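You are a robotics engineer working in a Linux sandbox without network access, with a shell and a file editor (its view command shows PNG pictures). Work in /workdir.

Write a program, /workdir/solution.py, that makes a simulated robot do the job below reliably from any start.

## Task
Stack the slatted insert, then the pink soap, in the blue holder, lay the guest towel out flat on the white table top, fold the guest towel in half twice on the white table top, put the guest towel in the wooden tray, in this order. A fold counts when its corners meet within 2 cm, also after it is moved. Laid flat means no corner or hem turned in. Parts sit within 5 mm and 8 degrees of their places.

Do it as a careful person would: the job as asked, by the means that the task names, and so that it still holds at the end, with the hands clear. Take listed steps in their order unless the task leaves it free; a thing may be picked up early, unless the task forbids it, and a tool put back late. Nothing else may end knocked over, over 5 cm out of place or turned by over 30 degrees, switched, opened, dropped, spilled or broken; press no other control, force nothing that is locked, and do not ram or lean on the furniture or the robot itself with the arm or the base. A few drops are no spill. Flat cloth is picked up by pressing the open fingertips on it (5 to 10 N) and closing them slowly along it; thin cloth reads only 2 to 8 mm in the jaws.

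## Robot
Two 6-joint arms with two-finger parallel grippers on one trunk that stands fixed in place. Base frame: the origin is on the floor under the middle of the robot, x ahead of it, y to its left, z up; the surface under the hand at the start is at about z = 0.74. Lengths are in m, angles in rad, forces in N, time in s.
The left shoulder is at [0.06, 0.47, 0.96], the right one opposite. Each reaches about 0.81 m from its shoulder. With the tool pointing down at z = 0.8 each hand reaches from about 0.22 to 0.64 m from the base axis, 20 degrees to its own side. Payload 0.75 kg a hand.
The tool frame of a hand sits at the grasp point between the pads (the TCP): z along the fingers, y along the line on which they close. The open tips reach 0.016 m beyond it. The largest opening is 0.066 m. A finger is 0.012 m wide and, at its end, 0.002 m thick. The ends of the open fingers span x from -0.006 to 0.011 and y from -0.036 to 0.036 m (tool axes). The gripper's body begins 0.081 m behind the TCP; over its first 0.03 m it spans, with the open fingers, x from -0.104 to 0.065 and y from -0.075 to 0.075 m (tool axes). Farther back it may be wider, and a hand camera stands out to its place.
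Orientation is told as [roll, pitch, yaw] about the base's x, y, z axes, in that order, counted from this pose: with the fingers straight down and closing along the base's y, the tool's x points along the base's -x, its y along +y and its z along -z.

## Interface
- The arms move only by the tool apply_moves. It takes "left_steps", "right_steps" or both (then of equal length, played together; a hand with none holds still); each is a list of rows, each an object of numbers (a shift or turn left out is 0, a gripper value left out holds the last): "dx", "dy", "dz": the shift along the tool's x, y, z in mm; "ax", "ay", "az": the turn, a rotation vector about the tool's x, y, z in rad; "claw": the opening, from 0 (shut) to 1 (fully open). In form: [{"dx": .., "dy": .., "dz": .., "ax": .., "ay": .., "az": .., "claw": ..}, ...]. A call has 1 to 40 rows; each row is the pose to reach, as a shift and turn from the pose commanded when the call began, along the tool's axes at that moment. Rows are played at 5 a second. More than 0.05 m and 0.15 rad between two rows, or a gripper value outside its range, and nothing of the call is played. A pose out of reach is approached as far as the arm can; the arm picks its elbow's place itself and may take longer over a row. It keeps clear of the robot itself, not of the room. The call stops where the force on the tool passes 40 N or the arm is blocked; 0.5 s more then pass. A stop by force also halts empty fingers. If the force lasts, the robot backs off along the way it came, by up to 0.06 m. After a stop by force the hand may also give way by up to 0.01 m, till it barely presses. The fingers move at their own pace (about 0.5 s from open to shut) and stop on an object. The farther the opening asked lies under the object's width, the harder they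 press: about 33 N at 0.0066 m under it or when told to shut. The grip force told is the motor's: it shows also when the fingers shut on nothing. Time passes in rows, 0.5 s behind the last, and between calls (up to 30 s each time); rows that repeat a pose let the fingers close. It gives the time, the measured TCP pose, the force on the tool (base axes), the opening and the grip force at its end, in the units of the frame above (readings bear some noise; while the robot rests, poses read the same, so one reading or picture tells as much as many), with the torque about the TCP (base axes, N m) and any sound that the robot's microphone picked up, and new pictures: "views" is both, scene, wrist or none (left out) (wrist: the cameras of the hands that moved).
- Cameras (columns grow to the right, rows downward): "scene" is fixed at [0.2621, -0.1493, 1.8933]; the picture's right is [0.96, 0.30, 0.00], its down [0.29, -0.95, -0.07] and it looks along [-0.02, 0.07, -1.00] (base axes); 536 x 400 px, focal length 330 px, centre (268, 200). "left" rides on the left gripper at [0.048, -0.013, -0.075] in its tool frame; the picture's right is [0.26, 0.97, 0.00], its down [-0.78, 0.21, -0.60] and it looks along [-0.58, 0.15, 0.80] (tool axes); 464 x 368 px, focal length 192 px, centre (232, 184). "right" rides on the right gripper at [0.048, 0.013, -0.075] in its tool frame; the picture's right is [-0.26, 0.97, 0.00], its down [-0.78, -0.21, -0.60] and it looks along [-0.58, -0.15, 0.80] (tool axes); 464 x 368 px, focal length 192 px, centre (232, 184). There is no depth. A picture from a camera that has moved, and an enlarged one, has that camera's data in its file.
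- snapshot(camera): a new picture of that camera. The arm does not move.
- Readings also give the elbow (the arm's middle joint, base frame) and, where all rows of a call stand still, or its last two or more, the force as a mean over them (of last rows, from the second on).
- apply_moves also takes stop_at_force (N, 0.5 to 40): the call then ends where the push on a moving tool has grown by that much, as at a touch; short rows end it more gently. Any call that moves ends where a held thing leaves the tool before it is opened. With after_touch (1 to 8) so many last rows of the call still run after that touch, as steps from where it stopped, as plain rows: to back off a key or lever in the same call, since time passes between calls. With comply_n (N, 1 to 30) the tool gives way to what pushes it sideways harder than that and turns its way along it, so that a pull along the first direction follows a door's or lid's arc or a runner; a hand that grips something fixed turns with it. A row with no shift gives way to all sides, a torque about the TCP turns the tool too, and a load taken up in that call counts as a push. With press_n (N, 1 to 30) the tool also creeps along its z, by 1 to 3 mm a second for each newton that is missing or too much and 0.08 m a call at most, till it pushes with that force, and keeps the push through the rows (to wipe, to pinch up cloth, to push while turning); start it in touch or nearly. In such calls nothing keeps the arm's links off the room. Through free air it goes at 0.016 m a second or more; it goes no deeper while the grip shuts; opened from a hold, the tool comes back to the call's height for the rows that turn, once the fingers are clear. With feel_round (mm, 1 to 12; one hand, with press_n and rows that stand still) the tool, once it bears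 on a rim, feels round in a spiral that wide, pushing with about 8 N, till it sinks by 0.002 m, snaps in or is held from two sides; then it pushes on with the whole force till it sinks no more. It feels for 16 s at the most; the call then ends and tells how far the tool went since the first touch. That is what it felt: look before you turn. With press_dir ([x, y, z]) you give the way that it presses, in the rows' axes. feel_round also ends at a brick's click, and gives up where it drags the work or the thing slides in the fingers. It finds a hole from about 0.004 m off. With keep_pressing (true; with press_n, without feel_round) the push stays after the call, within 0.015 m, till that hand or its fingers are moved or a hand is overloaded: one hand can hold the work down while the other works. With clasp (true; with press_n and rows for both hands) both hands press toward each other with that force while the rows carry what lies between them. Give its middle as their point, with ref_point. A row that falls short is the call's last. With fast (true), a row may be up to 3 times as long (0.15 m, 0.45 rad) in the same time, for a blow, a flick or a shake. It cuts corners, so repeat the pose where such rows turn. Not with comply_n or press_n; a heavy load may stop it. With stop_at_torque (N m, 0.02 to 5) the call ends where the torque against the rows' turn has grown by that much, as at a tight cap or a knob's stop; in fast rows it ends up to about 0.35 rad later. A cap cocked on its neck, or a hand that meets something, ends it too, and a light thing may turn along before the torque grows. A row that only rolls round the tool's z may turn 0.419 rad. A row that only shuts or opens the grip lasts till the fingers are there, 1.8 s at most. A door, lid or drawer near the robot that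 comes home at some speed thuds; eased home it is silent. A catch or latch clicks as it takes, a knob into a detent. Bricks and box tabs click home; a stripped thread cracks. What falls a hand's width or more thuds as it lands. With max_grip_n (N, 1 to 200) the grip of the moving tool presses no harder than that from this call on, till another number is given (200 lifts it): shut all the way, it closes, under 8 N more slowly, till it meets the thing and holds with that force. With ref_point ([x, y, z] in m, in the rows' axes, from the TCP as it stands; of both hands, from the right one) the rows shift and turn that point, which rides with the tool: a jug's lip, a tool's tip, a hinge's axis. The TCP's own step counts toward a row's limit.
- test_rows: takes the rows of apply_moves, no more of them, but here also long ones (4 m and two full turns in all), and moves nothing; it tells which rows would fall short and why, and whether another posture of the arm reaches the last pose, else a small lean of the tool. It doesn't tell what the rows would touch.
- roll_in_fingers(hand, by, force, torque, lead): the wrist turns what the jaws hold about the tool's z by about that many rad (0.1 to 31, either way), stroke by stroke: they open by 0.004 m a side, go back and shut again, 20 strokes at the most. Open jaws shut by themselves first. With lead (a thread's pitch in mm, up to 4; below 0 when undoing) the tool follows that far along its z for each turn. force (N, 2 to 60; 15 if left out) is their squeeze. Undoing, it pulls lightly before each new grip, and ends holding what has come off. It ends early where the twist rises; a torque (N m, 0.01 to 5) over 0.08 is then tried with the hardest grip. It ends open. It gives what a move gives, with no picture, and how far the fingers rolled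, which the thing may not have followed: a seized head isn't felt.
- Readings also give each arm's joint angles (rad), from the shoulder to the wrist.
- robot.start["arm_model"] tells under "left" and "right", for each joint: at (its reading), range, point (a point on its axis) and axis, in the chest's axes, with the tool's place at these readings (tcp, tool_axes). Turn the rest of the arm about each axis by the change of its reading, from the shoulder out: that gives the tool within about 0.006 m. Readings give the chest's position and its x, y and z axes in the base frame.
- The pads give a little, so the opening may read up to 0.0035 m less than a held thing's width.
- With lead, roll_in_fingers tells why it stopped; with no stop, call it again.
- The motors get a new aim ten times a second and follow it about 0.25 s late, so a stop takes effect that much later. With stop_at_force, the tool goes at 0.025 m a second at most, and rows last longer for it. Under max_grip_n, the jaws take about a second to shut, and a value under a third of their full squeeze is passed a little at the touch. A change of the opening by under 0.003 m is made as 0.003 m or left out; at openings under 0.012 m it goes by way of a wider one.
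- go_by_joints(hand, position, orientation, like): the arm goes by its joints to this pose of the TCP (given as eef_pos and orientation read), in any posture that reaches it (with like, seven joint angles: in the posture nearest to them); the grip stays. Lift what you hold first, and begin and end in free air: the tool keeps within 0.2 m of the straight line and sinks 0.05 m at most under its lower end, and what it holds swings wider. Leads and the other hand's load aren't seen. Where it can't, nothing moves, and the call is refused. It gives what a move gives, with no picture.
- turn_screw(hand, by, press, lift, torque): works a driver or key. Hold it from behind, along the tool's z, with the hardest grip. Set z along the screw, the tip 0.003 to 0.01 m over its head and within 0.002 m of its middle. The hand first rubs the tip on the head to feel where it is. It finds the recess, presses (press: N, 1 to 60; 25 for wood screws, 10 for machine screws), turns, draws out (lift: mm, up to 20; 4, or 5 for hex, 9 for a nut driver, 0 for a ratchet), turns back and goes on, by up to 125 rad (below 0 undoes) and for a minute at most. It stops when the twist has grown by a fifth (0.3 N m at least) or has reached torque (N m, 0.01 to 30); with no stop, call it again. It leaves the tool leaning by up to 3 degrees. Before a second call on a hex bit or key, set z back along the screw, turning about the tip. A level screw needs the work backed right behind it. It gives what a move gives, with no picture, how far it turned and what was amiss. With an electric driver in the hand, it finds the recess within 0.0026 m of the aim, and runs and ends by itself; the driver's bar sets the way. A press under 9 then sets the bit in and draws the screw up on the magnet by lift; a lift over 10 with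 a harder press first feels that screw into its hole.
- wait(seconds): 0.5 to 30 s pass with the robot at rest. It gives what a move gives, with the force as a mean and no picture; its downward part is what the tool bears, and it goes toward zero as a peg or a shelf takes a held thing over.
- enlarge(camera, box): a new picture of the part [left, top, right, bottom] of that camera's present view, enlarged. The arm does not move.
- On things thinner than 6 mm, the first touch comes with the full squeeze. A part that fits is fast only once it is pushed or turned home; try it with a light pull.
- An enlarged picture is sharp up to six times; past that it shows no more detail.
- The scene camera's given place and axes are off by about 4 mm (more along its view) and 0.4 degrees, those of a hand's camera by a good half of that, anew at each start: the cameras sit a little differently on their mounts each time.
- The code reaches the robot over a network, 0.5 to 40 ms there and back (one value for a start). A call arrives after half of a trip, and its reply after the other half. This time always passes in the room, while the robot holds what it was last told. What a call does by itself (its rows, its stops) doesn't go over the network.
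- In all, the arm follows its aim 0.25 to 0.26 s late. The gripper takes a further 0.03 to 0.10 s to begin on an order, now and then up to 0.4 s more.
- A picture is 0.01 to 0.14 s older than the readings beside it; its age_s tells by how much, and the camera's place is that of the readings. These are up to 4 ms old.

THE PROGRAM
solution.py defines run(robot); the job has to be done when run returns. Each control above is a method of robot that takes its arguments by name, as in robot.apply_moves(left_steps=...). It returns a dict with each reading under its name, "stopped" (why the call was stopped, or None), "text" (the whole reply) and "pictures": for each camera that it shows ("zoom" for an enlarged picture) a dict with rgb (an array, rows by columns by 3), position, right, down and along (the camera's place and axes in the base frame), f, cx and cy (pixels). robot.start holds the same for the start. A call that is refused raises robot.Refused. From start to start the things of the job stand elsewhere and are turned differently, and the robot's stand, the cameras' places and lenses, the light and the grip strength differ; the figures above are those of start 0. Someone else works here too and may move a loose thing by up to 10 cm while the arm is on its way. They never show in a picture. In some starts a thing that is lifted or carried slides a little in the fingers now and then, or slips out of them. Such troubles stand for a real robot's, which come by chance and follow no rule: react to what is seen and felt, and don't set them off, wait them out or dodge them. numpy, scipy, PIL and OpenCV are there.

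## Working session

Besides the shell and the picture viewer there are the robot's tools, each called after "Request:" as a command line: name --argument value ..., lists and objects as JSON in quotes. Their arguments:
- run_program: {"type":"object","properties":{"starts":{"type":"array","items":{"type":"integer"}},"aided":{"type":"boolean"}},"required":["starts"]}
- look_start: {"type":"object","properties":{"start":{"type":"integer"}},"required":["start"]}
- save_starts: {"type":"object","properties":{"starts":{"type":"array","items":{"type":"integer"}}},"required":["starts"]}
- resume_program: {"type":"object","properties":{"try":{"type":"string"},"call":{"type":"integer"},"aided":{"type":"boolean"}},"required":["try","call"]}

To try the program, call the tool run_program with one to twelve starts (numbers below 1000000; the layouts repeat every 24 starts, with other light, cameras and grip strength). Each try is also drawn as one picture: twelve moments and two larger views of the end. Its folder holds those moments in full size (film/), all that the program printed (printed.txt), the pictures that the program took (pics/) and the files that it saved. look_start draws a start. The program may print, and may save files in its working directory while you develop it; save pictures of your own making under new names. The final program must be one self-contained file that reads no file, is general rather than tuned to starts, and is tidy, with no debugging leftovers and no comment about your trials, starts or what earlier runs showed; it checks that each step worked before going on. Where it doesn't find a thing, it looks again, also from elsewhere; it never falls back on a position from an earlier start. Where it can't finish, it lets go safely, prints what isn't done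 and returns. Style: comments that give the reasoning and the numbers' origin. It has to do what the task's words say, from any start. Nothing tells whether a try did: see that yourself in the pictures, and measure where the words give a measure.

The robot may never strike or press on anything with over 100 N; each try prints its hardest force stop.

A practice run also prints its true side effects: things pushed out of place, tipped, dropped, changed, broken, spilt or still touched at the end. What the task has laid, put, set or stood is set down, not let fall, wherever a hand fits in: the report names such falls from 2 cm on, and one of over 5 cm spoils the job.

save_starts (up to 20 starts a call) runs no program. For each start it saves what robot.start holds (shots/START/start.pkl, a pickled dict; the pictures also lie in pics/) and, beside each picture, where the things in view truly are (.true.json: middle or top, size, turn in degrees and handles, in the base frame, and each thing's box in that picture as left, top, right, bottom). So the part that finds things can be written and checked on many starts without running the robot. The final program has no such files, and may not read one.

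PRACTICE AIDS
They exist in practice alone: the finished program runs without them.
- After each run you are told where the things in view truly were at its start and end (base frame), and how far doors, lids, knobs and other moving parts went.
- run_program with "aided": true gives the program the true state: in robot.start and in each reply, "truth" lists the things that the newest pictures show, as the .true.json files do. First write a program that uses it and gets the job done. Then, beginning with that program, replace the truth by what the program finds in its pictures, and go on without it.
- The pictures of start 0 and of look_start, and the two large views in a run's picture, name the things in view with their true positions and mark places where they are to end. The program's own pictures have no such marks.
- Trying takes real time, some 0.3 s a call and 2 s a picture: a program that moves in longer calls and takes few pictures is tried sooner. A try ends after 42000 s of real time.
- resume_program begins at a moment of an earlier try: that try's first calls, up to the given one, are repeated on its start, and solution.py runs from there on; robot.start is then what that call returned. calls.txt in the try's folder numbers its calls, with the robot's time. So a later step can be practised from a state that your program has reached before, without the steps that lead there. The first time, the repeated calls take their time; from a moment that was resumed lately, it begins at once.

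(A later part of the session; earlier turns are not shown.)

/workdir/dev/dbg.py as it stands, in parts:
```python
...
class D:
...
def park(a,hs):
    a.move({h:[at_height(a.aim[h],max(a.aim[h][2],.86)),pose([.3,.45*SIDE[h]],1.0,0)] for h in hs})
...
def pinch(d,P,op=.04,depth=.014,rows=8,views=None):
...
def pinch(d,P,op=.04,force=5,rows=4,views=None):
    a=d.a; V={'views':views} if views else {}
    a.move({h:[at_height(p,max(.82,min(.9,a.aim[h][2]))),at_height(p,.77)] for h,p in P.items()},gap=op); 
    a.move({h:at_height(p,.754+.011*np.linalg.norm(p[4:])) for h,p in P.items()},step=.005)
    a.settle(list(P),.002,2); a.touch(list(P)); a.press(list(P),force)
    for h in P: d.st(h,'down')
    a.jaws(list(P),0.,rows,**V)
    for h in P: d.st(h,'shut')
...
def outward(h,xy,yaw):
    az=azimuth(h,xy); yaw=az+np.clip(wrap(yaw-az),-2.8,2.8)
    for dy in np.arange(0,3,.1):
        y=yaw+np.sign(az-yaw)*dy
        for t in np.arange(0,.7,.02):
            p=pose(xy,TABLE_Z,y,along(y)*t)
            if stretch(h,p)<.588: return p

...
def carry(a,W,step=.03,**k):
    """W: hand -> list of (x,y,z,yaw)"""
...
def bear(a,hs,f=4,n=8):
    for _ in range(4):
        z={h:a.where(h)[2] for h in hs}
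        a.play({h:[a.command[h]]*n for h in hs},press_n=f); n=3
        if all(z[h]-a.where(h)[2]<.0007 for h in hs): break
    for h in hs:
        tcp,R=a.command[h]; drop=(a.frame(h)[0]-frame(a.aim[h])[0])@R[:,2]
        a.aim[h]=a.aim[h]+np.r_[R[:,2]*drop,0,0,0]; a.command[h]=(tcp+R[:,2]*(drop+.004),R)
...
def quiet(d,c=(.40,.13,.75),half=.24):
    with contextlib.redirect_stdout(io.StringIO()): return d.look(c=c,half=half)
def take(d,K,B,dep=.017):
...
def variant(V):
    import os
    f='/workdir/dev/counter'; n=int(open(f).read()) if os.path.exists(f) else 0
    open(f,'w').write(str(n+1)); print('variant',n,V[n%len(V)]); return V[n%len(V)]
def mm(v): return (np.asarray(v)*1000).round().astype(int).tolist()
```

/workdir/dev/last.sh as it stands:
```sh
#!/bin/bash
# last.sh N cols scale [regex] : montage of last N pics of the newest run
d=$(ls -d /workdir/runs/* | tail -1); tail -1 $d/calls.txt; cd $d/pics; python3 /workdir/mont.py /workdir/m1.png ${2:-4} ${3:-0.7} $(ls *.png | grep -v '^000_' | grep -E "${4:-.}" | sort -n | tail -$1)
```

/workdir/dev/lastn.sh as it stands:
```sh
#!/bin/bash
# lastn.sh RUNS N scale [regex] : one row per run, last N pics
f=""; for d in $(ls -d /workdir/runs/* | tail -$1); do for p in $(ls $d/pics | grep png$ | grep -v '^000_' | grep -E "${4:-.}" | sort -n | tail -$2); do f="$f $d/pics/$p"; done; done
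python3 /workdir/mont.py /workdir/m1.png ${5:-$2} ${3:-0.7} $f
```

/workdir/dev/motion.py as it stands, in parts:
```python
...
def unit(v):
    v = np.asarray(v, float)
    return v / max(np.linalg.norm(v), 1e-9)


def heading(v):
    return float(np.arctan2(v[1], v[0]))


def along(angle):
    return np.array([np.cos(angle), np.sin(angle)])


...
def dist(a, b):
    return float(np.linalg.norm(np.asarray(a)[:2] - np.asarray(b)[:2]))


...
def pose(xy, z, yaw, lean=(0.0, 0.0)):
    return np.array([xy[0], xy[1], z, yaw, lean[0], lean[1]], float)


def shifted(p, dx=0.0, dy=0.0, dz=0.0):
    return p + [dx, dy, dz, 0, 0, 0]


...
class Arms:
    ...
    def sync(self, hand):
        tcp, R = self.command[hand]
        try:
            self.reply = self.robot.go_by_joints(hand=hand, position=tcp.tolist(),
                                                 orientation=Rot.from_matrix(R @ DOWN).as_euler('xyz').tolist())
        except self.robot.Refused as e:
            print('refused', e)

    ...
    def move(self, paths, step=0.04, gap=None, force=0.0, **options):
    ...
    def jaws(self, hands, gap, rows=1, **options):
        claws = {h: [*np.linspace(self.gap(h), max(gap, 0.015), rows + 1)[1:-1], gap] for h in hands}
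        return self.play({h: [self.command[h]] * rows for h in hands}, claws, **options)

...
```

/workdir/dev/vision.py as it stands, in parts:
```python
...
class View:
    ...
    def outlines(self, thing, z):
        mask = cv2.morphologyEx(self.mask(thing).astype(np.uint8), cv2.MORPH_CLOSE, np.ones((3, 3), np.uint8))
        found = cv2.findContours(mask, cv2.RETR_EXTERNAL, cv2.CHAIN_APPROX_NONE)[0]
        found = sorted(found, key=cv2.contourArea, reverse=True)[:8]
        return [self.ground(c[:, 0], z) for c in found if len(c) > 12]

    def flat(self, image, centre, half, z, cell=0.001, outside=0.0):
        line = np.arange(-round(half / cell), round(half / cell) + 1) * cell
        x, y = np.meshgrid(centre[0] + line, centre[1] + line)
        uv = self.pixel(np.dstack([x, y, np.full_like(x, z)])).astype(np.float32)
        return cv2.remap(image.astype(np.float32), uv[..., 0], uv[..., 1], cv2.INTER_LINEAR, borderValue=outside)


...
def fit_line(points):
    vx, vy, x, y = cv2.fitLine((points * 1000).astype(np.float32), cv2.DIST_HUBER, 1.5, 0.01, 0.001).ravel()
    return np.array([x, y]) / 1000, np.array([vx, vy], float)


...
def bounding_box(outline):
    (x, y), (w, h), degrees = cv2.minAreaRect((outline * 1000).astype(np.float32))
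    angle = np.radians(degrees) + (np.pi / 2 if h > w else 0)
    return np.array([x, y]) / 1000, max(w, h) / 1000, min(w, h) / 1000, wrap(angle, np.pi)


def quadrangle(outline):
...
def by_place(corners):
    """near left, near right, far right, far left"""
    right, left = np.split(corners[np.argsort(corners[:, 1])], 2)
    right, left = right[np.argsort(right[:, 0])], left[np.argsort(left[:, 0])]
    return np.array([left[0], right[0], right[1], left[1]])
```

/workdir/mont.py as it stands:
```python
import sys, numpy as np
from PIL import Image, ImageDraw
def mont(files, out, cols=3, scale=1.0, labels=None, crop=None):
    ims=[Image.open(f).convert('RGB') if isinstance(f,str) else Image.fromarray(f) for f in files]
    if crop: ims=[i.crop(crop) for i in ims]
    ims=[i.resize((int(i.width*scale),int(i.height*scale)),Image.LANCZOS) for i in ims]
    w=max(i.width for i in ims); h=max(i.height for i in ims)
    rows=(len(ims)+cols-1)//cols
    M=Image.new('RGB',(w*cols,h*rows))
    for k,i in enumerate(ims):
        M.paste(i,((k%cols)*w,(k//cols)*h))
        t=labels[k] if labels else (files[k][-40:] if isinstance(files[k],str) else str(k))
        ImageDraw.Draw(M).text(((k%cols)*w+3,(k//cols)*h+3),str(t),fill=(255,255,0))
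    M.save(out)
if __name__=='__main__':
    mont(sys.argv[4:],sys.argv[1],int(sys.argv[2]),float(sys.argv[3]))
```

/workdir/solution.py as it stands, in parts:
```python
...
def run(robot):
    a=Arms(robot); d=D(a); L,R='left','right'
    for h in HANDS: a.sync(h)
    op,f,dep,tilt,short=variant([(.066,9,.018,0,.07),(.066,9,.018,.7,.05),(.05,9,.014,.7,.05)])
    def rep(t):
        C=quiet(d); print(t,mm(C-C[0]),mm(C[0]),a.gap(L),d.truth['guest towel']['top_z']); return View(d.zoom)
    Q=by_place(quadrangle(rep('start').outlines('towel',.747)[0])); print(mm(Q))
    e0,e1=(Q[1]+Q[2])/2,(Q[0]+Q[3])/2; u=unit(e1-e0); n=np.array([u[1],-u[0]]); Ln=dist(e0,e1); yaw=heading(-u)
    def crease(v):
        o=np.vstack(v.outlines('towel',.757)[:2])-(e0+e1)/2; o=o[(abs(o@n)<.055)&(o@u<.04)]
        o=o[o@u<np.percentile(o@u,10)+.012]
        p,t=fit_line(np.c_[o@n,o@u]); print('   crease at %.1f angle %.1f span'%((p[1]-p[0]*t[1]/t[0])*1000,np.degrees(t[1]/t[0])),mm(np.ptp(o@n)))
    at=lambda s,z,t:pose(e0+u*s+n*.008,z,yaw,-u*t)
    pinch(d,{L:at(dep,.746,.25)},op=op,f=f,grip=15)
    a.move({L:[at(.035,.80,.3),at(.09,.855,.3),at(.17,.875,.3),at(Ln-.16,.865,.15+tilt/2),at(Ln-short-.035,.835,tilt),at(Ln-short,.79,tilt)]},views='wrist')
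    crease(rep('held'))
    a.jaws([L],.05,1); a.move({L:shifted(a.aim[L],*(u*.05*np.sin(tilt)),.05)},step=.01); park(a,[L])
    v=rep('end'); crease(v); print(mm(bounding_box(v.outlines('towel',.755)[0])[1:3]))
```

Request:
resume_program --try "035_start3" --call 132 --aided true

```text
start 3: the program ran to its end; ended at 242 s after 16 calls; force stops 0; side effects: none; picture: runs/047_start3/film.png
truly, at the start (base frame, m): soap holder middle [0.629, 0.221, 0.748], turned -28.0 degrees; slatted insert middle [0.513, 0.506, 0.748], turned 166.0 degrees; guest soap middle [0.664, 0.379, 0.753], turned 119.0 degrees; guest towel middle [0.306, 0.349, 0.761], its own corners [[0.305, 0.44, 0.743], [0.262, 0.318, 0.743], [0.317, 0.212, 0.743], [0.381, 0.451, 0.743]], 28% lying open; white table top top [0.57, 0.03, 0.74], turned -90.0 degrees; towel tray top [0.564, -0.248, 0.746], turned -107.0 degrees; wooden tray middle [0.564, -0.248, 0.751], turned -107.0 degrees
truly, at the end (base frame, m): soap holder middle [0.629, 0.221, 0.748], turned -28.0 degrees; slatted insert middle [0.513, 0.506, 0.748], turned 166.0 degrees; guest soap middle [0.664, 0.379, 0.753], turned 119.0 degrees; guest towel middle [0.401, 0.24, 0.755], its own corners [[0.467, 0.33, 0.743], [0.435, 0.342, 0.774], [0.444, 0.356, 0.748], [0.472, 0.325, 0.751]], 26% lying open; white table top top [0.57, 0.03, 0.74], turned -90.0 degrees; towel tray top [0.564, -0.248, 0.746], turned -107.0 degrees; wooden tray middle [0.564, -0.248, 0.751], turned -107.0 degrees
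variant 2 (0.05, 9, 0.014, 0.7, 0.05)
start [[0, 0, 0], [1, -397, 1], [-2, -392, 6], [4, -5, 8]] [466, 332, 743] 0.0403 0.76
[[333, 329], [334, -61], [468, -60], [471, 329]]
pinch left e[-1  1] z12.1 F8 gap8.5 19N
held [[0, 0, 0], [-43, -83, 40], [-34, -76, 41], [5, -5, 8]] [467, 330, 743] 0.0081 0.807
   crease at 12.1 angle 0.3 span 109
end [[0, 0, 0], [-32, 12, 31], [-23, 26, 5], [5, -5, 8]] [467, 330, 743] 0.0496 0.789
   crease at 11.9 angle 0.3 span 109
[207, 145]
```

```bash
cd /workdir && dev/lastn.sh 3 2 0.6 'zoom' 6
```

```text
(no output)
```

View /workdir/m1.png

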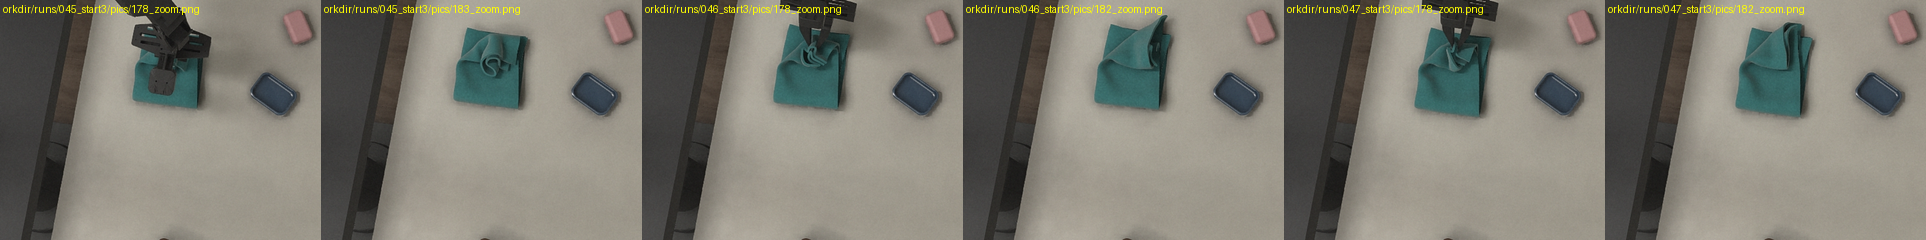

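```bash
cd /workdir; rm -f dev/counter; python3 - <<'E'
s=open('solution.py').read()
s=s.replace("op,f,dep,tilt,short=variant([(.066,9,.018,0,.07),(.066,9,.018,.7,.05),(.05,9,.014,.7,.05)])","op,f,tilt=variant([(.056,8,0),(.056,8,.6),(.044,8,.6)]); dep=.006+op/2; s0=.006+op")
s=s.replace("yaw=heading(-u)","yaw=heading(n)")
s=s.replace("at=lambda s,z,t:pose(e0+u*s+n*.008,z,yaw,-u*t)","at=lambda s,z,t,k=0:pose(e0+u*s+n*.008,z,yaw,-u*t+n*k)")
s=s.replace("at(dep,.746,.25)","at(dep,.746,0,.2)")
s=s.replace("[at(.035,.80,.3),at(.09,.855,.3),at(.17,.875,.3),at(Ln-.16,.865,.15+tilt/2),at(Ln-short-.035,.835,tilt),at(Ln-short,.79,tilt)]","[at(dep+.01,.785,0,.2),at(s0+.02,.83,0,.15),at(.14,.85,.1),at(.19,.845,tilt/2),at(Ln-s0-.07,.82,tilt),at(Ln-s0-.04,.785,tilt)]")
s=s.replace("a.jaws([L],.05,1); a.move({L:shifted(a.aim[L],*(u*.05*np.sin(tilt)),.05)},step=.01)","a.jaws([L],.05,1); a.move({L:shifted(a.aim[L],*(u*.07),.045)},step=.01)")
s=s.replace("    a.move({L:[at(dep+.01","    rep('shut')\n    a.move({L:[at(dep+.01")
open('solution.py','w').write(s)
E
```

```text
(no output)
```

Request:
resume_program --try "035_start3" --call 132 --aided true

```text
start 3: the program ran to its end; ended at 241 s after 17 calls; force stops 0; side effects: none; picture: runs/048_start3/film.png
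truly, at the start (base frame, m): soap holder middle [0.629, 0.221, 0.748], turned -28.0 degrees; slatted insert middle [0.513, 0.506, 0.748], turned 166.0 degrees; guest soap middle [0.664, 0.379, 0.753], turned 119.0 degrees; guest towel middle [0.306, 0.349, 0.761], its own corners [[0.305, 0.44, 0.743], [0.262, 0.318, 0.743], [0.317, 0.212, 0.743], [0.381, 0.451, 0.743]], 28% lying open; white table top top [0.57, 0.03, 0.74], turned -90.0 degrees; towel tray top [0.564, -0.248, 0.746], turned -107.0 degrees; wooden tray middle [0.564, -0.248, 0.751], turned -107.0 degrees
truly, at the end (base frame, m): soap holder middle [0.629, 0.221, 0.748], turned -28.0 degrees; slatted insert middle [0.513, 0.506, 0.748], turned 166.0 degrees; guest soap middle [0.664, 0.379, 0.753], turned 119.0 degrees; guest towel middle [0.398, 0.208, 0.755], its own corners [[0.467, 0.311, 0.743], [0.454, 0.205, 0.788], [0.466, 0.233, 0.783], [0.471, 0.307, 0.751]], 27% lying open; white table top top [0.57, 0.03, 0.74], turned -90.0 degrees; towel tray top [0.564, -0.248, 0.746], turned -107.0 degrees; wooden tray middle [0.564, -0.248, 0.751], turned -107.0 degrees
variant 0 (0.056, 8, 0)
start [[0, 0, 0], [1, -397, 1], [-2, -392, 6], [4, -5, 8]] [466, 332, 743] 0.0403 0.76
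[[333, 329], [334, -61], [468, -60], [471, 329]]
pinch left e[-3 -1] z9.1 F9 gap10.4 12N
shut [[0, 0, 0], [-19, -378, 16], [-17, -385, 20], [5, -4, 7]] [465, 311, 743] 0.0104 0.776
held [[0, 0, 0], [-31, -130, 50], [-5, -112, 20], [4, -4, 7]] [467, 311, 743] 0.0085 0.817
   crease at -17.2 angle -1.8 span 109
end [[0, 0, 0], [-13, -106, 45], [-1, -78, 40], [4, -4, 8]] [467, 311, 743] 0.05 0.789
   crease at -17.9 angle -2.4 span 108
[195, 148]
```

Request:
resume_program --try "035_start3" --call 132 --aided true

```text
start 3: the program ran to its end; ended at 241 s after 17 calls; force stops 0; side effects: none; picture: runs/049_start3/film.png
truly, at the start (base frame, m): soap holder middle [0.629, 0.221, 0.748], turned -28.0 degrees; slatted insert middle [0.513, 0.506, 0.748], turned 166.0 degrees; guest soap middle [0.664, 0.379, 0.753], turned 119.0 degrees; guest towel middle [0.306, 0.349, 0.761], its own corners [[0.305, 0.44, 0.743], [0.262, 0.318, 0.743], [0.317, 0.212, 0.743], [0.381, 0.451, 0.743]], 28% lying open; white table top top [0.57, 0.03, 0.74], turned -90.0 degrees; towel tray top [0.564, -0.248, 0.746], turned -107.0 degrees; wooden tray middle [0.564, -0.248, 0.751], turned -107.0 degrees
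truly, at the end (base frame, m): soap holder middle [0.629, 0.221, 0.748], turned -28.0 degrees; slatted insert middle [0.513, 0.506, 0.748], turned 166.0 degrees; guest soap middle [0.664, 0.379, 0.753], turned 119.0 degrees; guest towel middle [0.395, 0.205, 0.754], its own corners [[0.466, 0.31, 0.743], [0.435, 0.171, 0.771], [0.457, 0.291, 0.767], [0.47, 0.306, 0.751]], 27% lying open; white table top top [0.57, 0.03, 0.74], turned -90.0 degrees; towel tray top [0.564, -0.248, 0.746], turned -107.0 degrees; wooden tray middle [0.564, -0.248, 0.751], turned -107.0 degrees
variant 1 (0.056, 8, 0.6)
start [[0, 0, 0], [1, -397, 1], [-2, -392, 6], [4, -5, 8]] [466, 332, 743] 0.0403 0.76
[[333, 329], [334, -61], [468, -60], [471, 329]]
pinch left e[-3 -1] z9.1 F9 gap10.4 12N
shut [[0, 0, 0], [-19, -378, 16], [-17, -385, 20], [5, -4, 7]] [465, 311, 743] 0.0104 0.776
held [[0, 0, 0], [-33, -146, 27], [-8, -113, 20], [4, -4, 7]] [466, 310, 743] 0.0081 0.811
   crease at -18.2 angle 2.7 span 109
end [[0, 0, 0], [-31, -139, 28], [-9, -19, 24], [4, -4, 8]] [466, 310, 743] 0.0496 0.8
   crease at -19.5 angle 1.6 span 109
[196, 150]
```

Request:
resume_program --try "035_start3" --call 132 --aided true

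```text
start 3: the program ran to its end; ended at 239 s after 17 calls; force stops 0; side effects: none; picture: runs/050_start3/film.png
truly, at the start (base frame, m): soap holder middle [0.629, 0.221, 0.748], turned -28.0 degrees; slatted insert middle [0.513, 0.506, 0.748], turned 166.0 degrees; guest soap middle [0.664, 0.379, 0.753], turned 119.0 degrees; guest towel middle [0.306, 0.349, 0.761], its own corners [[0.305, 0.44, 0.743], [0.262, 0.318, 0.743], [0.317, 0.212, 0.743], [0.381, 0.451, 0.743]], 28% lying open; white table top top [0.57, 0.03, 0.74], turned -90.0 degrees; towel tray top [0.564, -0.248, 0.746], turned -107.0 degrees; wooden tray middle [0.564, -0.248, 0.751], turned -107.0 degrees
truly, at the end (base frame, m): soap holder middle [0.629, 0.221, 0.748], turned -28.0 degrees; slatted insert middle [0.513, 0.506, 0.748], turned 166.0 degrees; guest soap middle [0.664, 0.379, 0.753], turned 119.0 degrees; guest towel middle [0.407, 0.188, 0.755], its own corners [[0.465, 0.318, 0.743], [0.487, 0.108, 0.743], [0.456, 0.286, 0.772], [0.47, 0.313, 0.751]], 32% lying open; white table top top [0.57, 0.03, 0.74], turned -90.0 degrees; towel tray top [0.564, -0.248, 0.746], turned -107.0 degrees; wooden tray middle [0.564, -0.248, 0.751], turned -107.0 degrees
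variant 2 (0.044, 8, 0.6)
start [[0, 0, 0], [1, -397, 1], [-2, -392, 6], [4, -5, 8]] [466, 332, 743] 0.0403 0.76
[[333, 329], [334, -61], [468, -60], [471, 329]]
pinch left e[-2  0] z9.1 F7 gap4.8 24N
shut [[0, 0, 0], [-6, -384, 5], [-14, -388, 4], [5, -4, 8]] [465, 317, 743] 0.0048 0.769
held [[0, 0, 0], [18, -208, 0], [-8, -92, 30], [5, -5, 8]] [465, 318, 743] 0.0044 0.799
   crease at -46.2 angle -33.2 span 29
end [[0, 0, 0], [22, -210, 0], [-9, -32, 29], [5, -5, 8]] [465, 318, 743] 0.0503 0.798
   crease at -57.4 angle -24.2 span 34
[260, 153]
```

```bash
cd /workdir && dev/lastn.sh 3 3 0.7 'zoom' 3
```

```text
(no output)
```

View /workdir/m1.png

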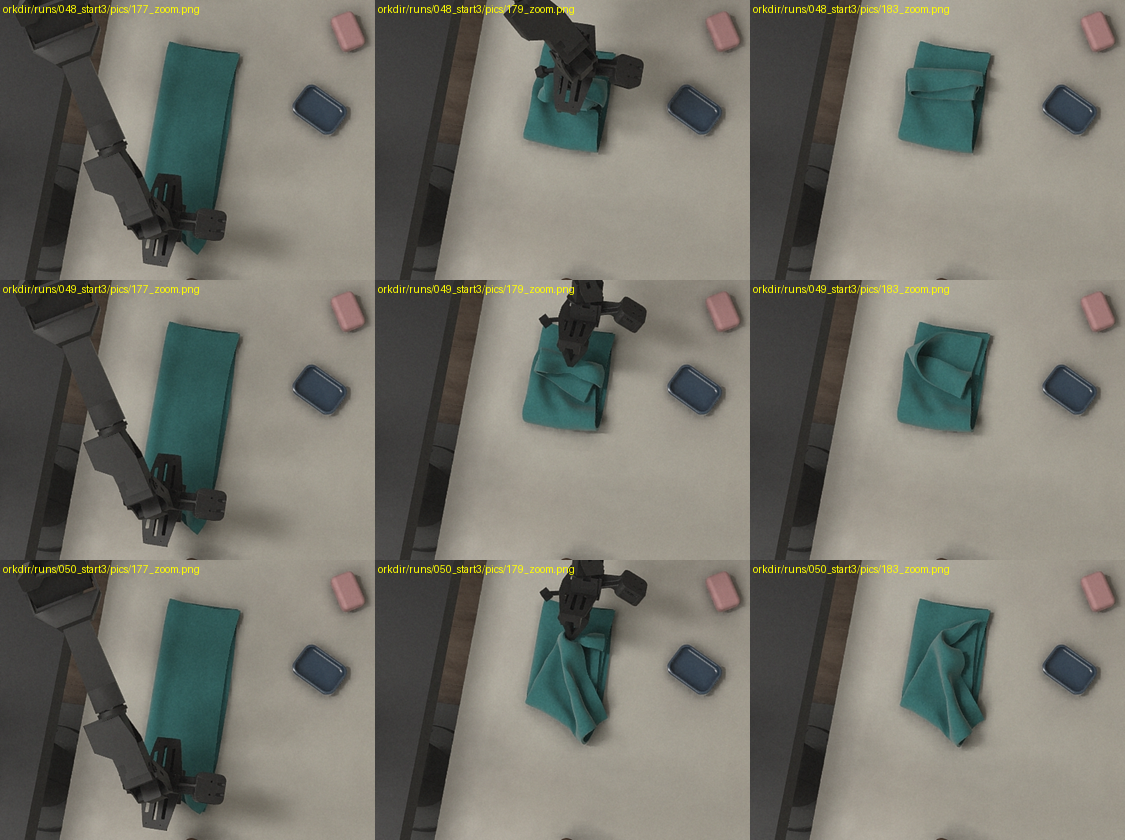

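```bash
cd /workdir; rm -f dev/counter; cat > solution.py <<'E'
import sys; sys.path.insert(0,'/workdir/dev')
from dbg import *
def run(robot):
    a=Arms(robot); d=D(a); L,R='left','right'
    for h in HANDS: a.sync(h)
    take(d,{L:1,R:2},{L:.785,R:2.356})
    half=.123; yc=.08
    def pair(W,**k):
        # (cx,cy,z,angle of cloth side,toe)
        carry(a,{h:[(*(np.array([x,y])+SIDE[h]*half*along(t+np.pi/2)),z,t-SIDE[h]*toe) for x,y,z,t,toe in W] for h in HANDS},**k)
    pair([(.38,-.04,.85,1.57,1.0),(.38,.0,1.0,1.2,1.24),(.38,.04,1.10,.8,1.24),(.36,yc,1.16,.4,1.24),(.33,yc,1.16,0,1.24),(.26,yc,1.16,0,1.24)])
    robot.wait(seconds=1)
    C=quiet(d); print('hang',mm(C))
    pair([(x,yc,z,0,1.24) for x,z in[(.26,1.135),(.38,1.075),(.47,.97),(.48,.92),(.45,.87),(.39,.84),(.335,.81)]],views='wrist')
    C=quiet(d); print('half',mm(C))
    K={L:(0,1),R:(3,2)}
    m=C[[0,3],:2].mean(0); t=heading(C[0]-C[3])-np.pi/2; m=m+along(t)*.010
    pair([(*m,.785,t,1.24),(*m,.756,t,1.24)],step=.01)
    C=quiet(d); print('held',[mm(C[j]-C[i]) for i,j in K.values()])
    a.jaws(HANDS,.04,1); a.move({h:shifted(a.aim[h],dz=.03) for h in HANDS},step=.01); park(a,HANDS)
    C=quiet(d); print('end',[mm(C[j]-C[i]) for i,j in K.values()],mm(C))
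    c=bounding_box(View(d.zoom).outlines('towel',.748)[0])[0]
    a.move({L:[pose(c,.85,.785),pose(c,.775,.785)]},gap=.066); a.move({L:pose(c,.755,.785)},step=.005); a.bear([L],4)
    a.move({L:pose([.42,.06],a.aim[L][2],-.785)},step=.01,force=4)
    a.move({L:shifted(a.aim[L],dz=.03)},step=.01); park(a,[L])
    C=quiet(d); print('turned',[mm(C[j]-C[i]) for i,j in K.values()],mm(C))
E
```

```text
(no output)
```

Request:
resume_program --try "025_start3" --call 106 --aided true

```text
start 3: the program ran to its end; ended at 238 s after 33 calls; force stops 0; side effects: none; picture: runs/051_start3/film.png
truly, at the start (base frame, m): soap holder middle [0.629, 0.221, 0.748], turned -28.0 degrees; slatted insert middle [0.513, 0.506, 0.748], turned 166.0 degrees; guest soap middle [0.664, 0.379, 0.753], turned 119.0 degrees; guest towel middle [0.306, 0.349, 0.761], its own corners [[0.305, 0.44, 0.743], [0.262, 0.318, 0.743], [0.317, 0.212, 0.743], [0.381, 0.451, 0.743]], 28% lying open; white table top top [0.57, 0.03, 0.74], turned -90.0 degrees; towel tray top [0.564, -0.248, 0.746], turned -107.0 degrees; wooden tray middle [0.564, -0.248, 0.751], turned -107.0 degrees
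truly, at the end (base frame, m): soap holder middle [0.629, 0.221, 0.748], turned -28.0 degrees; slatted insert middle [0.513, 0.506, 0.748], turned 166.0 degrees; guest soap middle [0.664, 0.379, 0.753], turned 119.0 degrees; guest towel middle [0.417, 0.065, 0.747], its own corners [[0.529, 0.187, 0.743], [0.52, 0.194, 0.749], [0.264, 0.125, 0.75], [0.263, 0.115, 0.743]], 50% lying open; white table top top [0.57, 0.03, 0.74], turned -90.0 degrees; towel tray top [0.564, -0.248, 0.746], turned -107.0 degrees; wooden tray middle [0.564, -0.248, 0.751], turned -107.0 degrees
pinch left e[-1  1] z3.4 F4 gap2.2 16N
pinch right e[-2 -2] z-0.0 F12 gap2.6 17N
hang [[319, 210, 783], [261, 211, 1159], [257, -52, 1158], [241, -45, 786]]
half [[321, 225, 743], [335, 212, 810], [333, -52, 811], [306, -51, 744]]
held [[7, -7, 13], [8, 4, 13]]
end [[-9, -7, 7], [-8, 5, 8]] [[321, 225, 743], [312, 218, 750], [299, -46, 751], [307, -51, 743]]
turned [[-9, 7, 6], [1, 10, 7]] [[529, 187, 743], [520, 194, 749], [264, 125, 750], [263, 115, 743]]
```

```bash
cd /workdir && dev/last.sh 7 4 0.7
```

```text
139 238.3 s enlarge
```

View /workdir/m1.png

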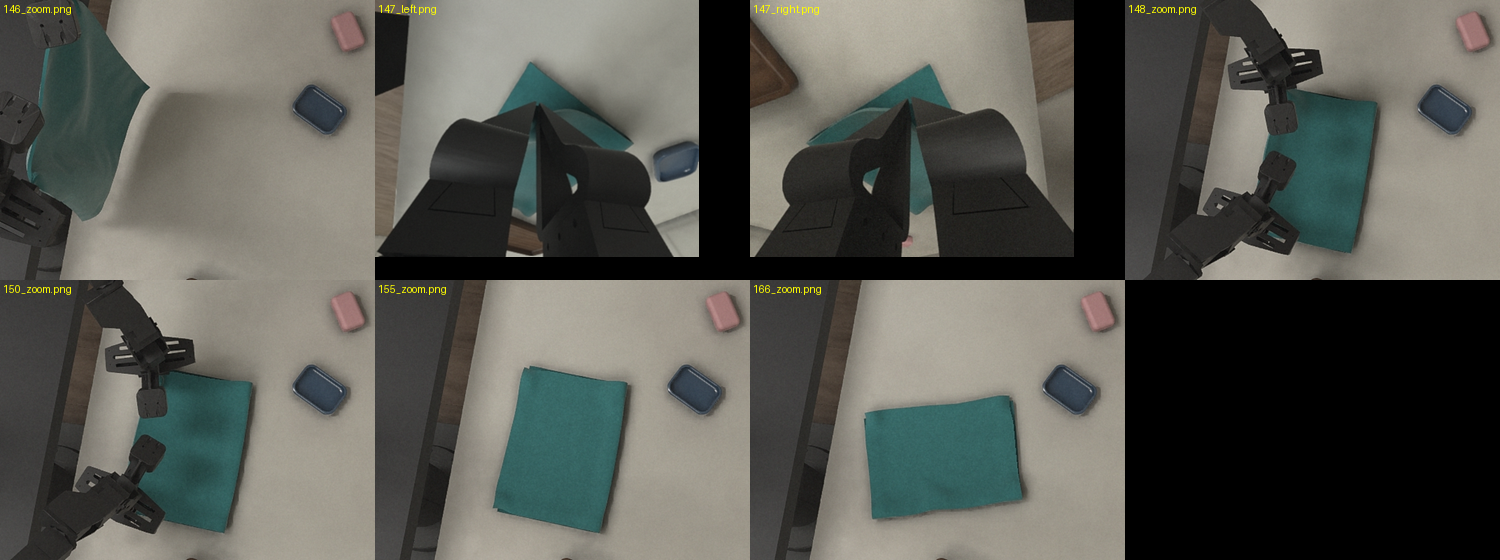

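```bash
cd /workdir; cp solution.py dev/exp051.py; rm -f dev/counter; cat > solution.py <<'E'
import sys; sys.path.insert(0,'/workdir/dev')
from dbg import *
def run(robot):
    a=Arms(robot); d=D(a); L,R='left','right'
    for h in HANDS: a.sync(h)
    toe,short=variant([(.785,.035),(0,.035)])
    def rep(t):
        C=quiet(d); print(t,mm(C-C[0]),mm(C[0]),a.gap(L),a.gap(R),d.truth['guest towel']['top_z']); return View(d.zoom)
    Q=by_place(quadrangle(rep('start').outlines('towel',.747)[0])); print(mm(Q))
    e0,e1=(Q[0]+Q[1])/2,(Q[2]+Q[3])/2; u=unit(e1-e0); n=np.array([-u[1],u[0]]); Ln=dist(e0,e1); t=heading(u)
    def crease(v):
        o=np.vstack(v.outlines('towel',.757)[:2])-(e0+e1)/2; o=o[(abs(o@n)<.085)&(o@u<.04)]
        o=o[o@u<np.percentile(o@u,10)+.012]
        p,t=fit_line(np.c_[o@n,o@u]); print('   crease at %.1f angle %.1f span'%((p[1]-p[0]*t[1]/t[0])*1000,np.degrees(t[1]/t[0])),mm(np.ptp(o@n)))
    B={h:t-.785*SIDE[h] for h in HANDS}; P={L:Q[0]+along(B[L])*.018,R:Q[1]+along(B[R])*.018}
    pinch(d,{h:outward(h,P[h],B[h]) for h in HANDS},op=.062,f=6,high=.79,views='wrist')
    W=[(0.005,.77,.785),(.03,.82,.785),(.075,.85,.6),(.125,.855,toe),(Ln-short-.06,.83,toe),(Ln-short-.013,.79,toe)]
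    carry(a,{h:[(*(P[h]+u*s),z,t-SIDE[h]*k) for s,z,k in W] for h in HANDS},views='wrist')
    crease(rep('held'))
    a.jaws(HANDS,.04,1); a.move({h:shifted(a.aim[h],dz=.04) for h in HANDS},step=.01); park(a,HANDS)
    v=rep('end'); crease(v); print(mm(bounding_box(v.outlines('towel',.755)[0])[1:3]))
E
```

```text
(no output)
```

Request:
resume_program --try "051_start3" --call 139 --aided true

```text
start 3: the program ran to its end; ended at 262 s after 18 calls; force stops 0; side effects: none; picture: runs/052_start3/film.png
truly, at the start (base frame, m): soap holder middle [0.629, 0.221, 0.748], turned -28.0 degrees; slatted insert middle [0.513, 0.506, 0.748], turned 166.0 degrees; guest soap middle [0.664, 0.379, 0.753], turned 119.0 degrees; guest towel middle [0.306, 0.349, 0.761], its own corners [[0.305, 0.44, 0.743], [0.262, 0.318, 0.743], [0.317, 0.212, 0.743], [0.381, 0.451, 0.743]], 28% lying open; white table top top [0.57, 0.03, 0.74], turned -90.0 degrees; towel tray top [0.564, -0.248, 0.746], turned -107.0 degrees; wooden tray middle [0.564, -0.248, 0.751], turned -107.0 degrees
truly, at the end (base frame, m): soap holder middle [0.629, 0.221, 0.748], turned -28.0 degrees; slatted insert middle [0.513, 0.506, 0.748], turned 166.0 degrees; guest soap middle [0.664, 0.379, 0.753], turned 119.0 degrees; guest towel middle [0.5, 0.08, 0.756], its own corners [[0.529, 0.188, 0.743], [0.521, 0.195, 0.747], [0.484, 0.179, 0.76], [0.417, 0.027, 0.743]], 25% lying open; towel tray top [0.564, -0.248, 0.746], turned -107.0 degrees; wooden tray middle [0.564, -0.248, 0.751], turned -107.0 degrees
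variant 0 (0.785, 0.035)
start [[0, 0, 0], [-9, 7, 6], [-265, -62, 7], [-266, -72, 0]] [529, 187, 743] 0.0659 0.0403 0.762
[[263, 126], [315, -62], [568, 11], [527, 195]]
pinch left e[-2  3] z2.7 F7 gap2.2 16N
pinch right e[ 2 -4] z-0.1 F5 gap3.0 13N
held [[0, 0, 0], [-9, 7, 5], [-36, -12, 56], [-111, -162, 0]] [529, 188, 743] 0.0022 0.003 0.818
   crease at 3.3 angle 11.7 span 71
end [[0, 0, 0], [-8, 7, 4], [-45, -9, 17], [-112, -161, 0]] [529, 188, 743] 0.0403 0.04 0.811
   crease at 3.2 angle 10.8 span 75
[198, 162]
```

Request:
resume_program --try "051_start3" --call 139 --aided true

```text
start 3: the program ran to its end; ended at 264 s after 18 calls; force stops 0; side effects: none; picture: runs/053_start3/film.png
truly, at the start (base frame, m): soap holder middle [0.629, 0.221, 0.748], turned -28.0 degrees; slatted insert middle [0.513, 0.506, 0.748], turned 166.0 degrees; guest soap middle [0.664, 0.379, 0.753], turned 119.0 degrees; guest towel middle [0.306, 0.349, 0.761], its own corners [[0.305, 0.44, 0.743], [0.262, 0.318, 0.743], [0.317, 0.212, 0.743], [0.381, 0.451, 0.743]], 28% lying open; white table top top [0.57, 0.03, 0.74], turned -90.0 degrees; towel tray top [0.564, -0.248, 0.746], turned -107.0 degrees; wooden tray middle [0.564, -0.248, 0.751], turned -107.0 degrees
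truly, at the end (base frame, m): soap holder middle [0.629, 0.221, 0.748], turned -28.0 degrees; slatted insert middle [0.513, 0.506, 0.748], turned 166.0 degrees; guest soap middle [0.664, 0.379, 0.753], turned 119.0 degrees; guest towel middle [0.512, 0.079, 0.754], its own corners [[0.527, 0.189, 0.743], [0.518, 0.196, 0.746], [0.574, 0.21, 0.757], [0.429, 0.005, 0.743]], 34% lying open; white table top top [0.57, 0.03, 0.74], turned -90.0 degrees; towel tray top [0.564, -0.248, 0.746], turned -107.0 degrees; wooden tray middle [0.564, -0.248, 0.751], turned -107.0 degrees
variant 1 (0, 0.035)
start [[0, 0, 0], [-9, 7, 6], [-265, -62, 7], [-266, -72, 0]] [529, 187, 743] 0.0659 0.0403 0.762
[[263, 126], [315, -62], [568, 11], [527, 195]]
pinch left e[-1  3] z2.7 F7 gap2.2 17N
pinch right e[ 2 -5] z-0.2 F7 gap3.0 13N
held [[0, 0, 0], [-10, 6, 4], [-35, -16, 55], [-98, -184, 0]] [527, 189, 743] 0.0022 0.003 0.819
   crease at 6.4 angle 8.6 span 100
end [[0, 0, 0], [-9, 7, 3], [47, 21, 14], [-98, -184, 0]] [527, 189, 743] 0.0403 0.04 0.793
   crease at 7.4 angle 9.4 span 87
[210, 198]
```

```bash
cd /workdir && dev/lastn.sh 2 4 0.7
```

```text
(no output)
```

View /workdir/m1.png

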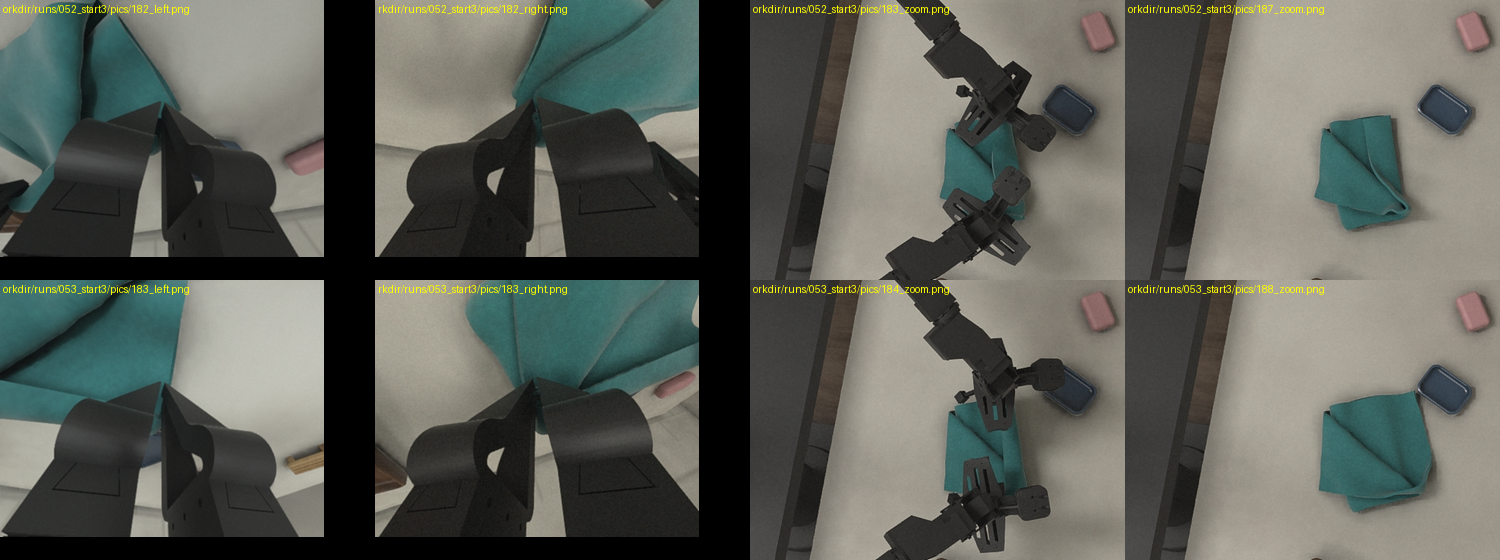

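```bash
cd /workdir && rm -f dev/counter; sed -i 's/along(B\[L\])\*.018/along(B[L])*.028/; s/op=.062/op=.066/; s/variant(\[(.785,.035),(0,.035)\])/variant([(0,.035),(0,.06),(-.4,.06)])/' solution.py
```

```text
(no output)
```

Request:
resume_program --try "051_start3" --call 139 --aided true

```text
start 3: the program ran to its end; ended at 263 s after 17 calls; force stops 0; side effects: none; picture: runs/054_start3/film.png
truly, at the start (base frame, m): soap holder middle [0.629, 0.221, 0.748], turned -28.0 degrees; slatted insert middle [0.513, 0.506, 0.748], turned 166.0 degrees; guest soap middle [0.664, 0.379, 0.753], turned 119.0 degrees; guest towel middle [0.306, 0.349, 0.761], its own corners [[0.305, 0.44, 0.743], [0.262, 0.318, 0.743], [0.317, 0.212, 0.743], [0.381, 0.451, 0.743]], 28% lying open; white table top top [0.57, 0.03, 0.74], turned -90.0 degrees; towel tray top [0.564, -0.248, 0.746], turned -107.0 degrees; wooden tray middle [0.564, -0.248, 0.751], turned -107.0 degrees
truly, at the end (base frame, m): soap holder middle [0.629, 0.221, 0.748], turned -28.0 degrees; slatted insert middle [0.513, 0.506, 0.748], turned 166.0 degrees; guest soap middle [0.664, 0.379, 0.753], turned 119.0 degrees; guest towel middle [0.455, 0.092, 0.751], its own corners [[0.531, 0.187, 0.743], [0.519, 0.197, 0.746], [0.553, 0.216, 0.759], [0.268, 0.133, 0.749]], 41% lying open; white table top top [0.57, 0.03, 0.74], turned -90.0 degrees; towel tray top [0.564, -0.248, 0.746], turned -107.0 degrees; wooden tray middle [0.564, -0.248, 0.751], turned -107.0 degrees
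variant 0 (0, 0.035)
start [[0, 0, 0], [-9, 7, 6], [-265, -62, 7], [-266, -72, 0]] [529, 187, 743] 0.0659 0.0403 0.762
[[263, 126], [315, -62], [568, 11], [527, 195]]
pinch left e[4 8] z7.6 F8 gap6.3 13N
pinch right e[ 5 -6] z7.2 F7 gap0.0 16N
held [[0, 0, 0], [-13, 10, 3], [-54, -24, 63], [-264, -54, 6]] [532, 187, 743] 0.0052 0.0 0.809
   crease at -116.2 angle -4.4 span 62
end [[0, 0, 0], [-12, 10, 3], [22, 29, 16], [-263, -54, 6]] [531, 187, 743] 0.04 0.04 0.774
   crease at -117.4 angle -3.5 span 62
[299, 204]
```

Request:
resume_program --try "051_start3" --call 139 --aided true

```text
start 3: the program ran to its end; ended at 263 s after 17 calls; force stops 0; side effects: none; picture: runs/055_start3/film.png
truly, at the start (base frame, m): soap holder middle [0.629, 0.221, 0.748], turned -28.0 degrees; slatted insert middle [0.513, 0.506, 0.748], turned 166.0 degrees; guest soap middle [0.664, 0.379, 0.753], turned 119.0 degrees; guest towel middle [0.306, 0.349, 0.761], its own corners [[0.305, 0.44, 0.743], [0.262, 0.318, 0.743], [0.317, 0.212, 0.743], [0.381, 0.451, 0.743]], 28% lying open; white table top top [0.57, 0.03, 0.74], turned -90.0 degrees; towel tray top [0.564, -0.248, 0.746], turned -107.0 degrees; wooden tray middle [0.564, -0.248, 0.751], turned -107.0 degrees
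truly, at the end (base frame, m): soap holder middle [0.629, 0.221, 0.748], turned -28.0 degrees; slatted insert middle [0.513, 0.506, 0.748], turned 166.0 degrees; guest soap middle [0.664, 0.379, 0.753], turned 119.0 degrees; guest towel middle [0.45, 0.091, 0.751], its own corners [[0.531, 0.188, 0.743], [0.52, 0.197, 0.744], [0.515, 0.222, 0.76], [0.269, 0.134, 0.745]], 41% lying open; white table top top [0.57, 0.03, 0.74], turned -90.0 degrees; towel tray top [0.564, -0.248, 0.746], turned -107.0 degrees; wooden tray middle [0.564, -0.248, 0.751], turned -107.0 degrees
variant 1 (0, 0.06)
start [[0, 0, 0], [-9, 7, 6], [-265, -62, 7], [-266, -72, 0]] [529, 187, 743] 0.0659 0.0403 0.762
[[263, 126], [315, -62], [568, 11], [527, 195]]
pinch left e[5 8] z7.7 F7 gap5.9 16N
pinch right e[ 6 -6] z8.1 F6 gap0.0 16N
held [[0, 0, 0], [-11, 9, 3], [-76, -32, 59], [-262, -54, 3]] [531, 188, 743] 0.0052 0.0 0.808
   crease at -120.1 angle -0.8 span 73
end [[0, 0, 0], [-11, 9, 1], [-16, 34, 17], [-262, -54, 2]] [531, 188, 743] 0.0403 0.04 0.772
   crease at -121.0 angle -0.1 span 75
[272, 220]
```

Request:
resume_program --try "051_start3" --call 139 --aided true

```text
start 3: the program ran to its end; ended at 264 s after 17 calls; force stops 0; side effects: none; picture: runs/056_start3/film.png
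truly, at the start (base frame, m): soap holder middle [0.629, 0.221, 0.748], turned -28.0 degrees; slatted insert middle [0.513, 0.506, 0.748], turned 166.0 degrees; guest soap middle [0.664, 0.379, 0.753], turned 119.0 degrees; guest towel middle [0.306, 0.349, 0.761], its own corners [[0.305, 0.44, 0.743], [0.262, 0.318, 0.743], [0.317, 0.212, 0.743], [0.381, 0.451, 0.743]], 28% lying open; white table top top [0.57, 0.03, 0.74], turned -90.0 degrees; towel tray top [0.564, -0.248, 0.746], turned -107.0 degrees; wooden tray middle [0.564, -0.248, 0.751], turned -107.0 degrees
truly, at the end (base frame, m): soap holder middle [0.629, 0.221, 0.748], turned -28.0 degrees; slatted insert middle [0.513, 0.506, 0.748], turned 166.0 degrees; guest soap middle [0.664, 0.379, 0.753], turned 119.0 degrees; guest towel middle [0.448, 0.091, 0.75], its own corners [[0.533, 0.188, 0.743], [0.521, 0.197, 0.745], [0.521, 0.223, 0.762], [0.268, 0.136, 0.745]], 42% lying open; white table top top [0.57, 0.03, 0.74], turned -90.0 degrees; towel tray top [0.564, -0.248, 0.746], turned -107.0 degrees; wooden tray middle [0.564, -0.248, 0.751], turned -107.0 degrees
variant 2 (-0.4, 0.06)
start [[0, 0, 0], [-9, 7, 6], [-265, -62, 7], [-266, -72, 0]] [529, 187, 743] 0.0659 0.0403 0.762
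[[263, 126], [315, -62], [568, 11], [527, 195]]
pinch left e[4 8] z7.6 F8 gap6.3 13N
pinch right e[ 5 -6] z7.2 F7 gap0.0 16N
held [[0, 0, 0], [-12, 10, 3], [-72, -41, 64], [-265, -52, 2]] [533, 188, 743] 0.0052 0.0 0.809
   crease at -122.4 angle 0.7 span 77
end [[0, 0, 0], [-12, 9, 2], [-12, 35, 19], [-265, -52, 2]] [533, 188, 743] 0.04 0.04 0.771
   crease at -122.9 angle 1.1 span 77
[273, 221]
```

```bash
cd /workdir && dev/lastn.sh 3 4 0.7
```

```text
(no output)
```

View /workdir/m1.png

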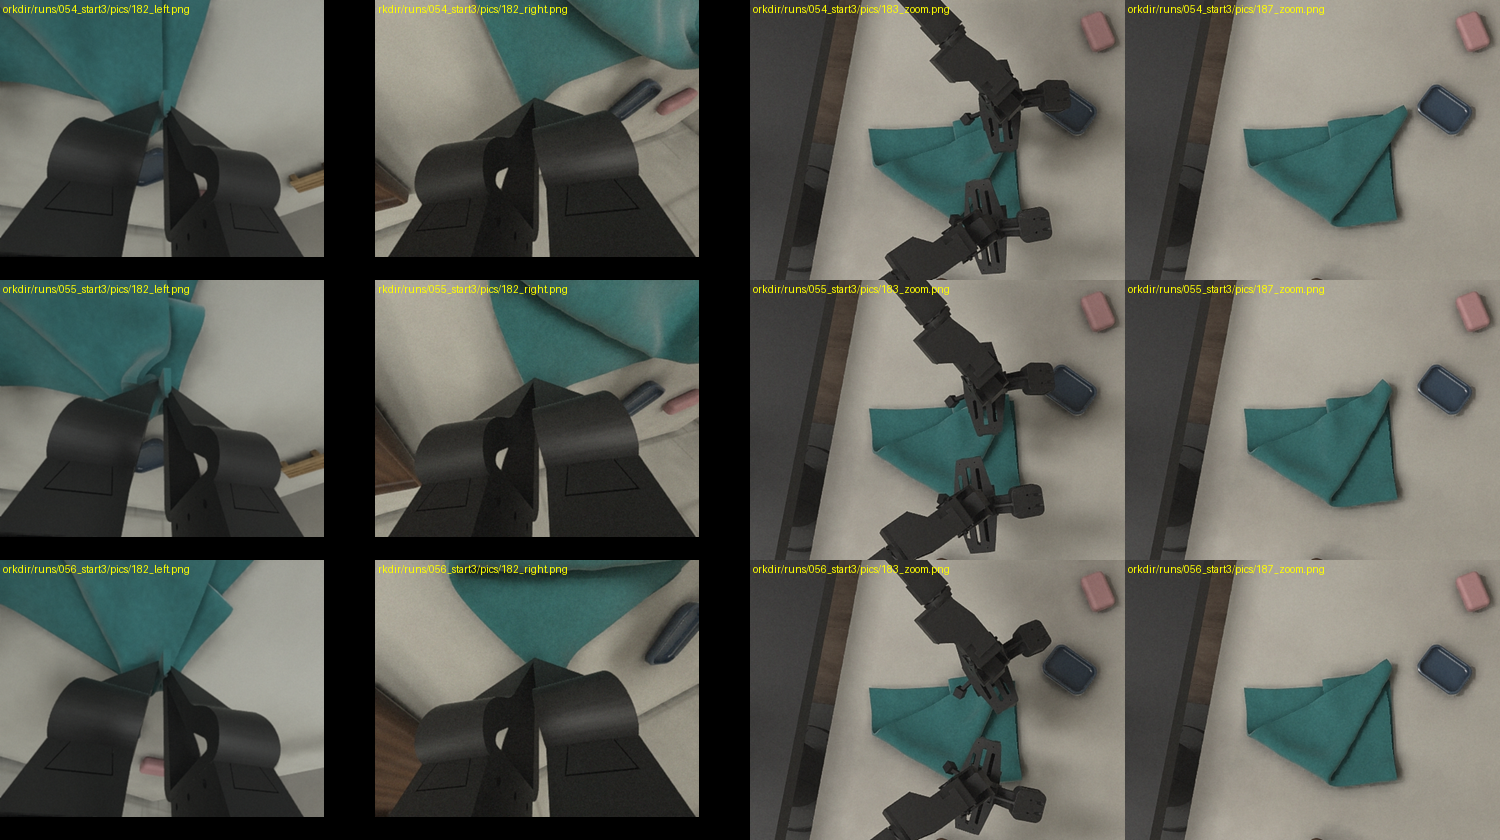

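```bash
cd /workdir
rm -f dev/counter; python3 - <<'E'
s=open('solution.py').read()
i=s.index("    B={h:t-"); j=s.index("    crease(rep('held'))")
s=s[:i]+"""    B={h:t-.785*SIDE[h] for h in HANDS}; P={L:Q[0]+along(B[L])*.026,R:Q[1]+along(B[R])*.02}
    pinch(d,{h:pose(P[h],.74,B[h],along(B[h])*.3) for h in HANDS},op=.066,f=6,high=.79,views='wrist')
    if a.gap(L)<.004 or a.gap(R)<.002: return
    W=[(0.005,.77,.6),(.03,.82,.3),(.075,.85,toe),(.115,.85,toe),(Ln-short-.06,.83,toe),(Ln-short-.013,.79,toe)]
    a.move({h:[pose(P[h]+u*s,z,t-SIDE[h]*k,-SIDE[h]*n*.2+u*(.1 if h==R else 0)) for s,z,k in W] for h in HANDS},views='wrist')
"""+s[j:]
s=s.replace("[(0,.035),(0,.06),(-.4,.06)]","[(0,.065)]")
open('solution.py','w').write(s)
E
```

```text
(no output)
```

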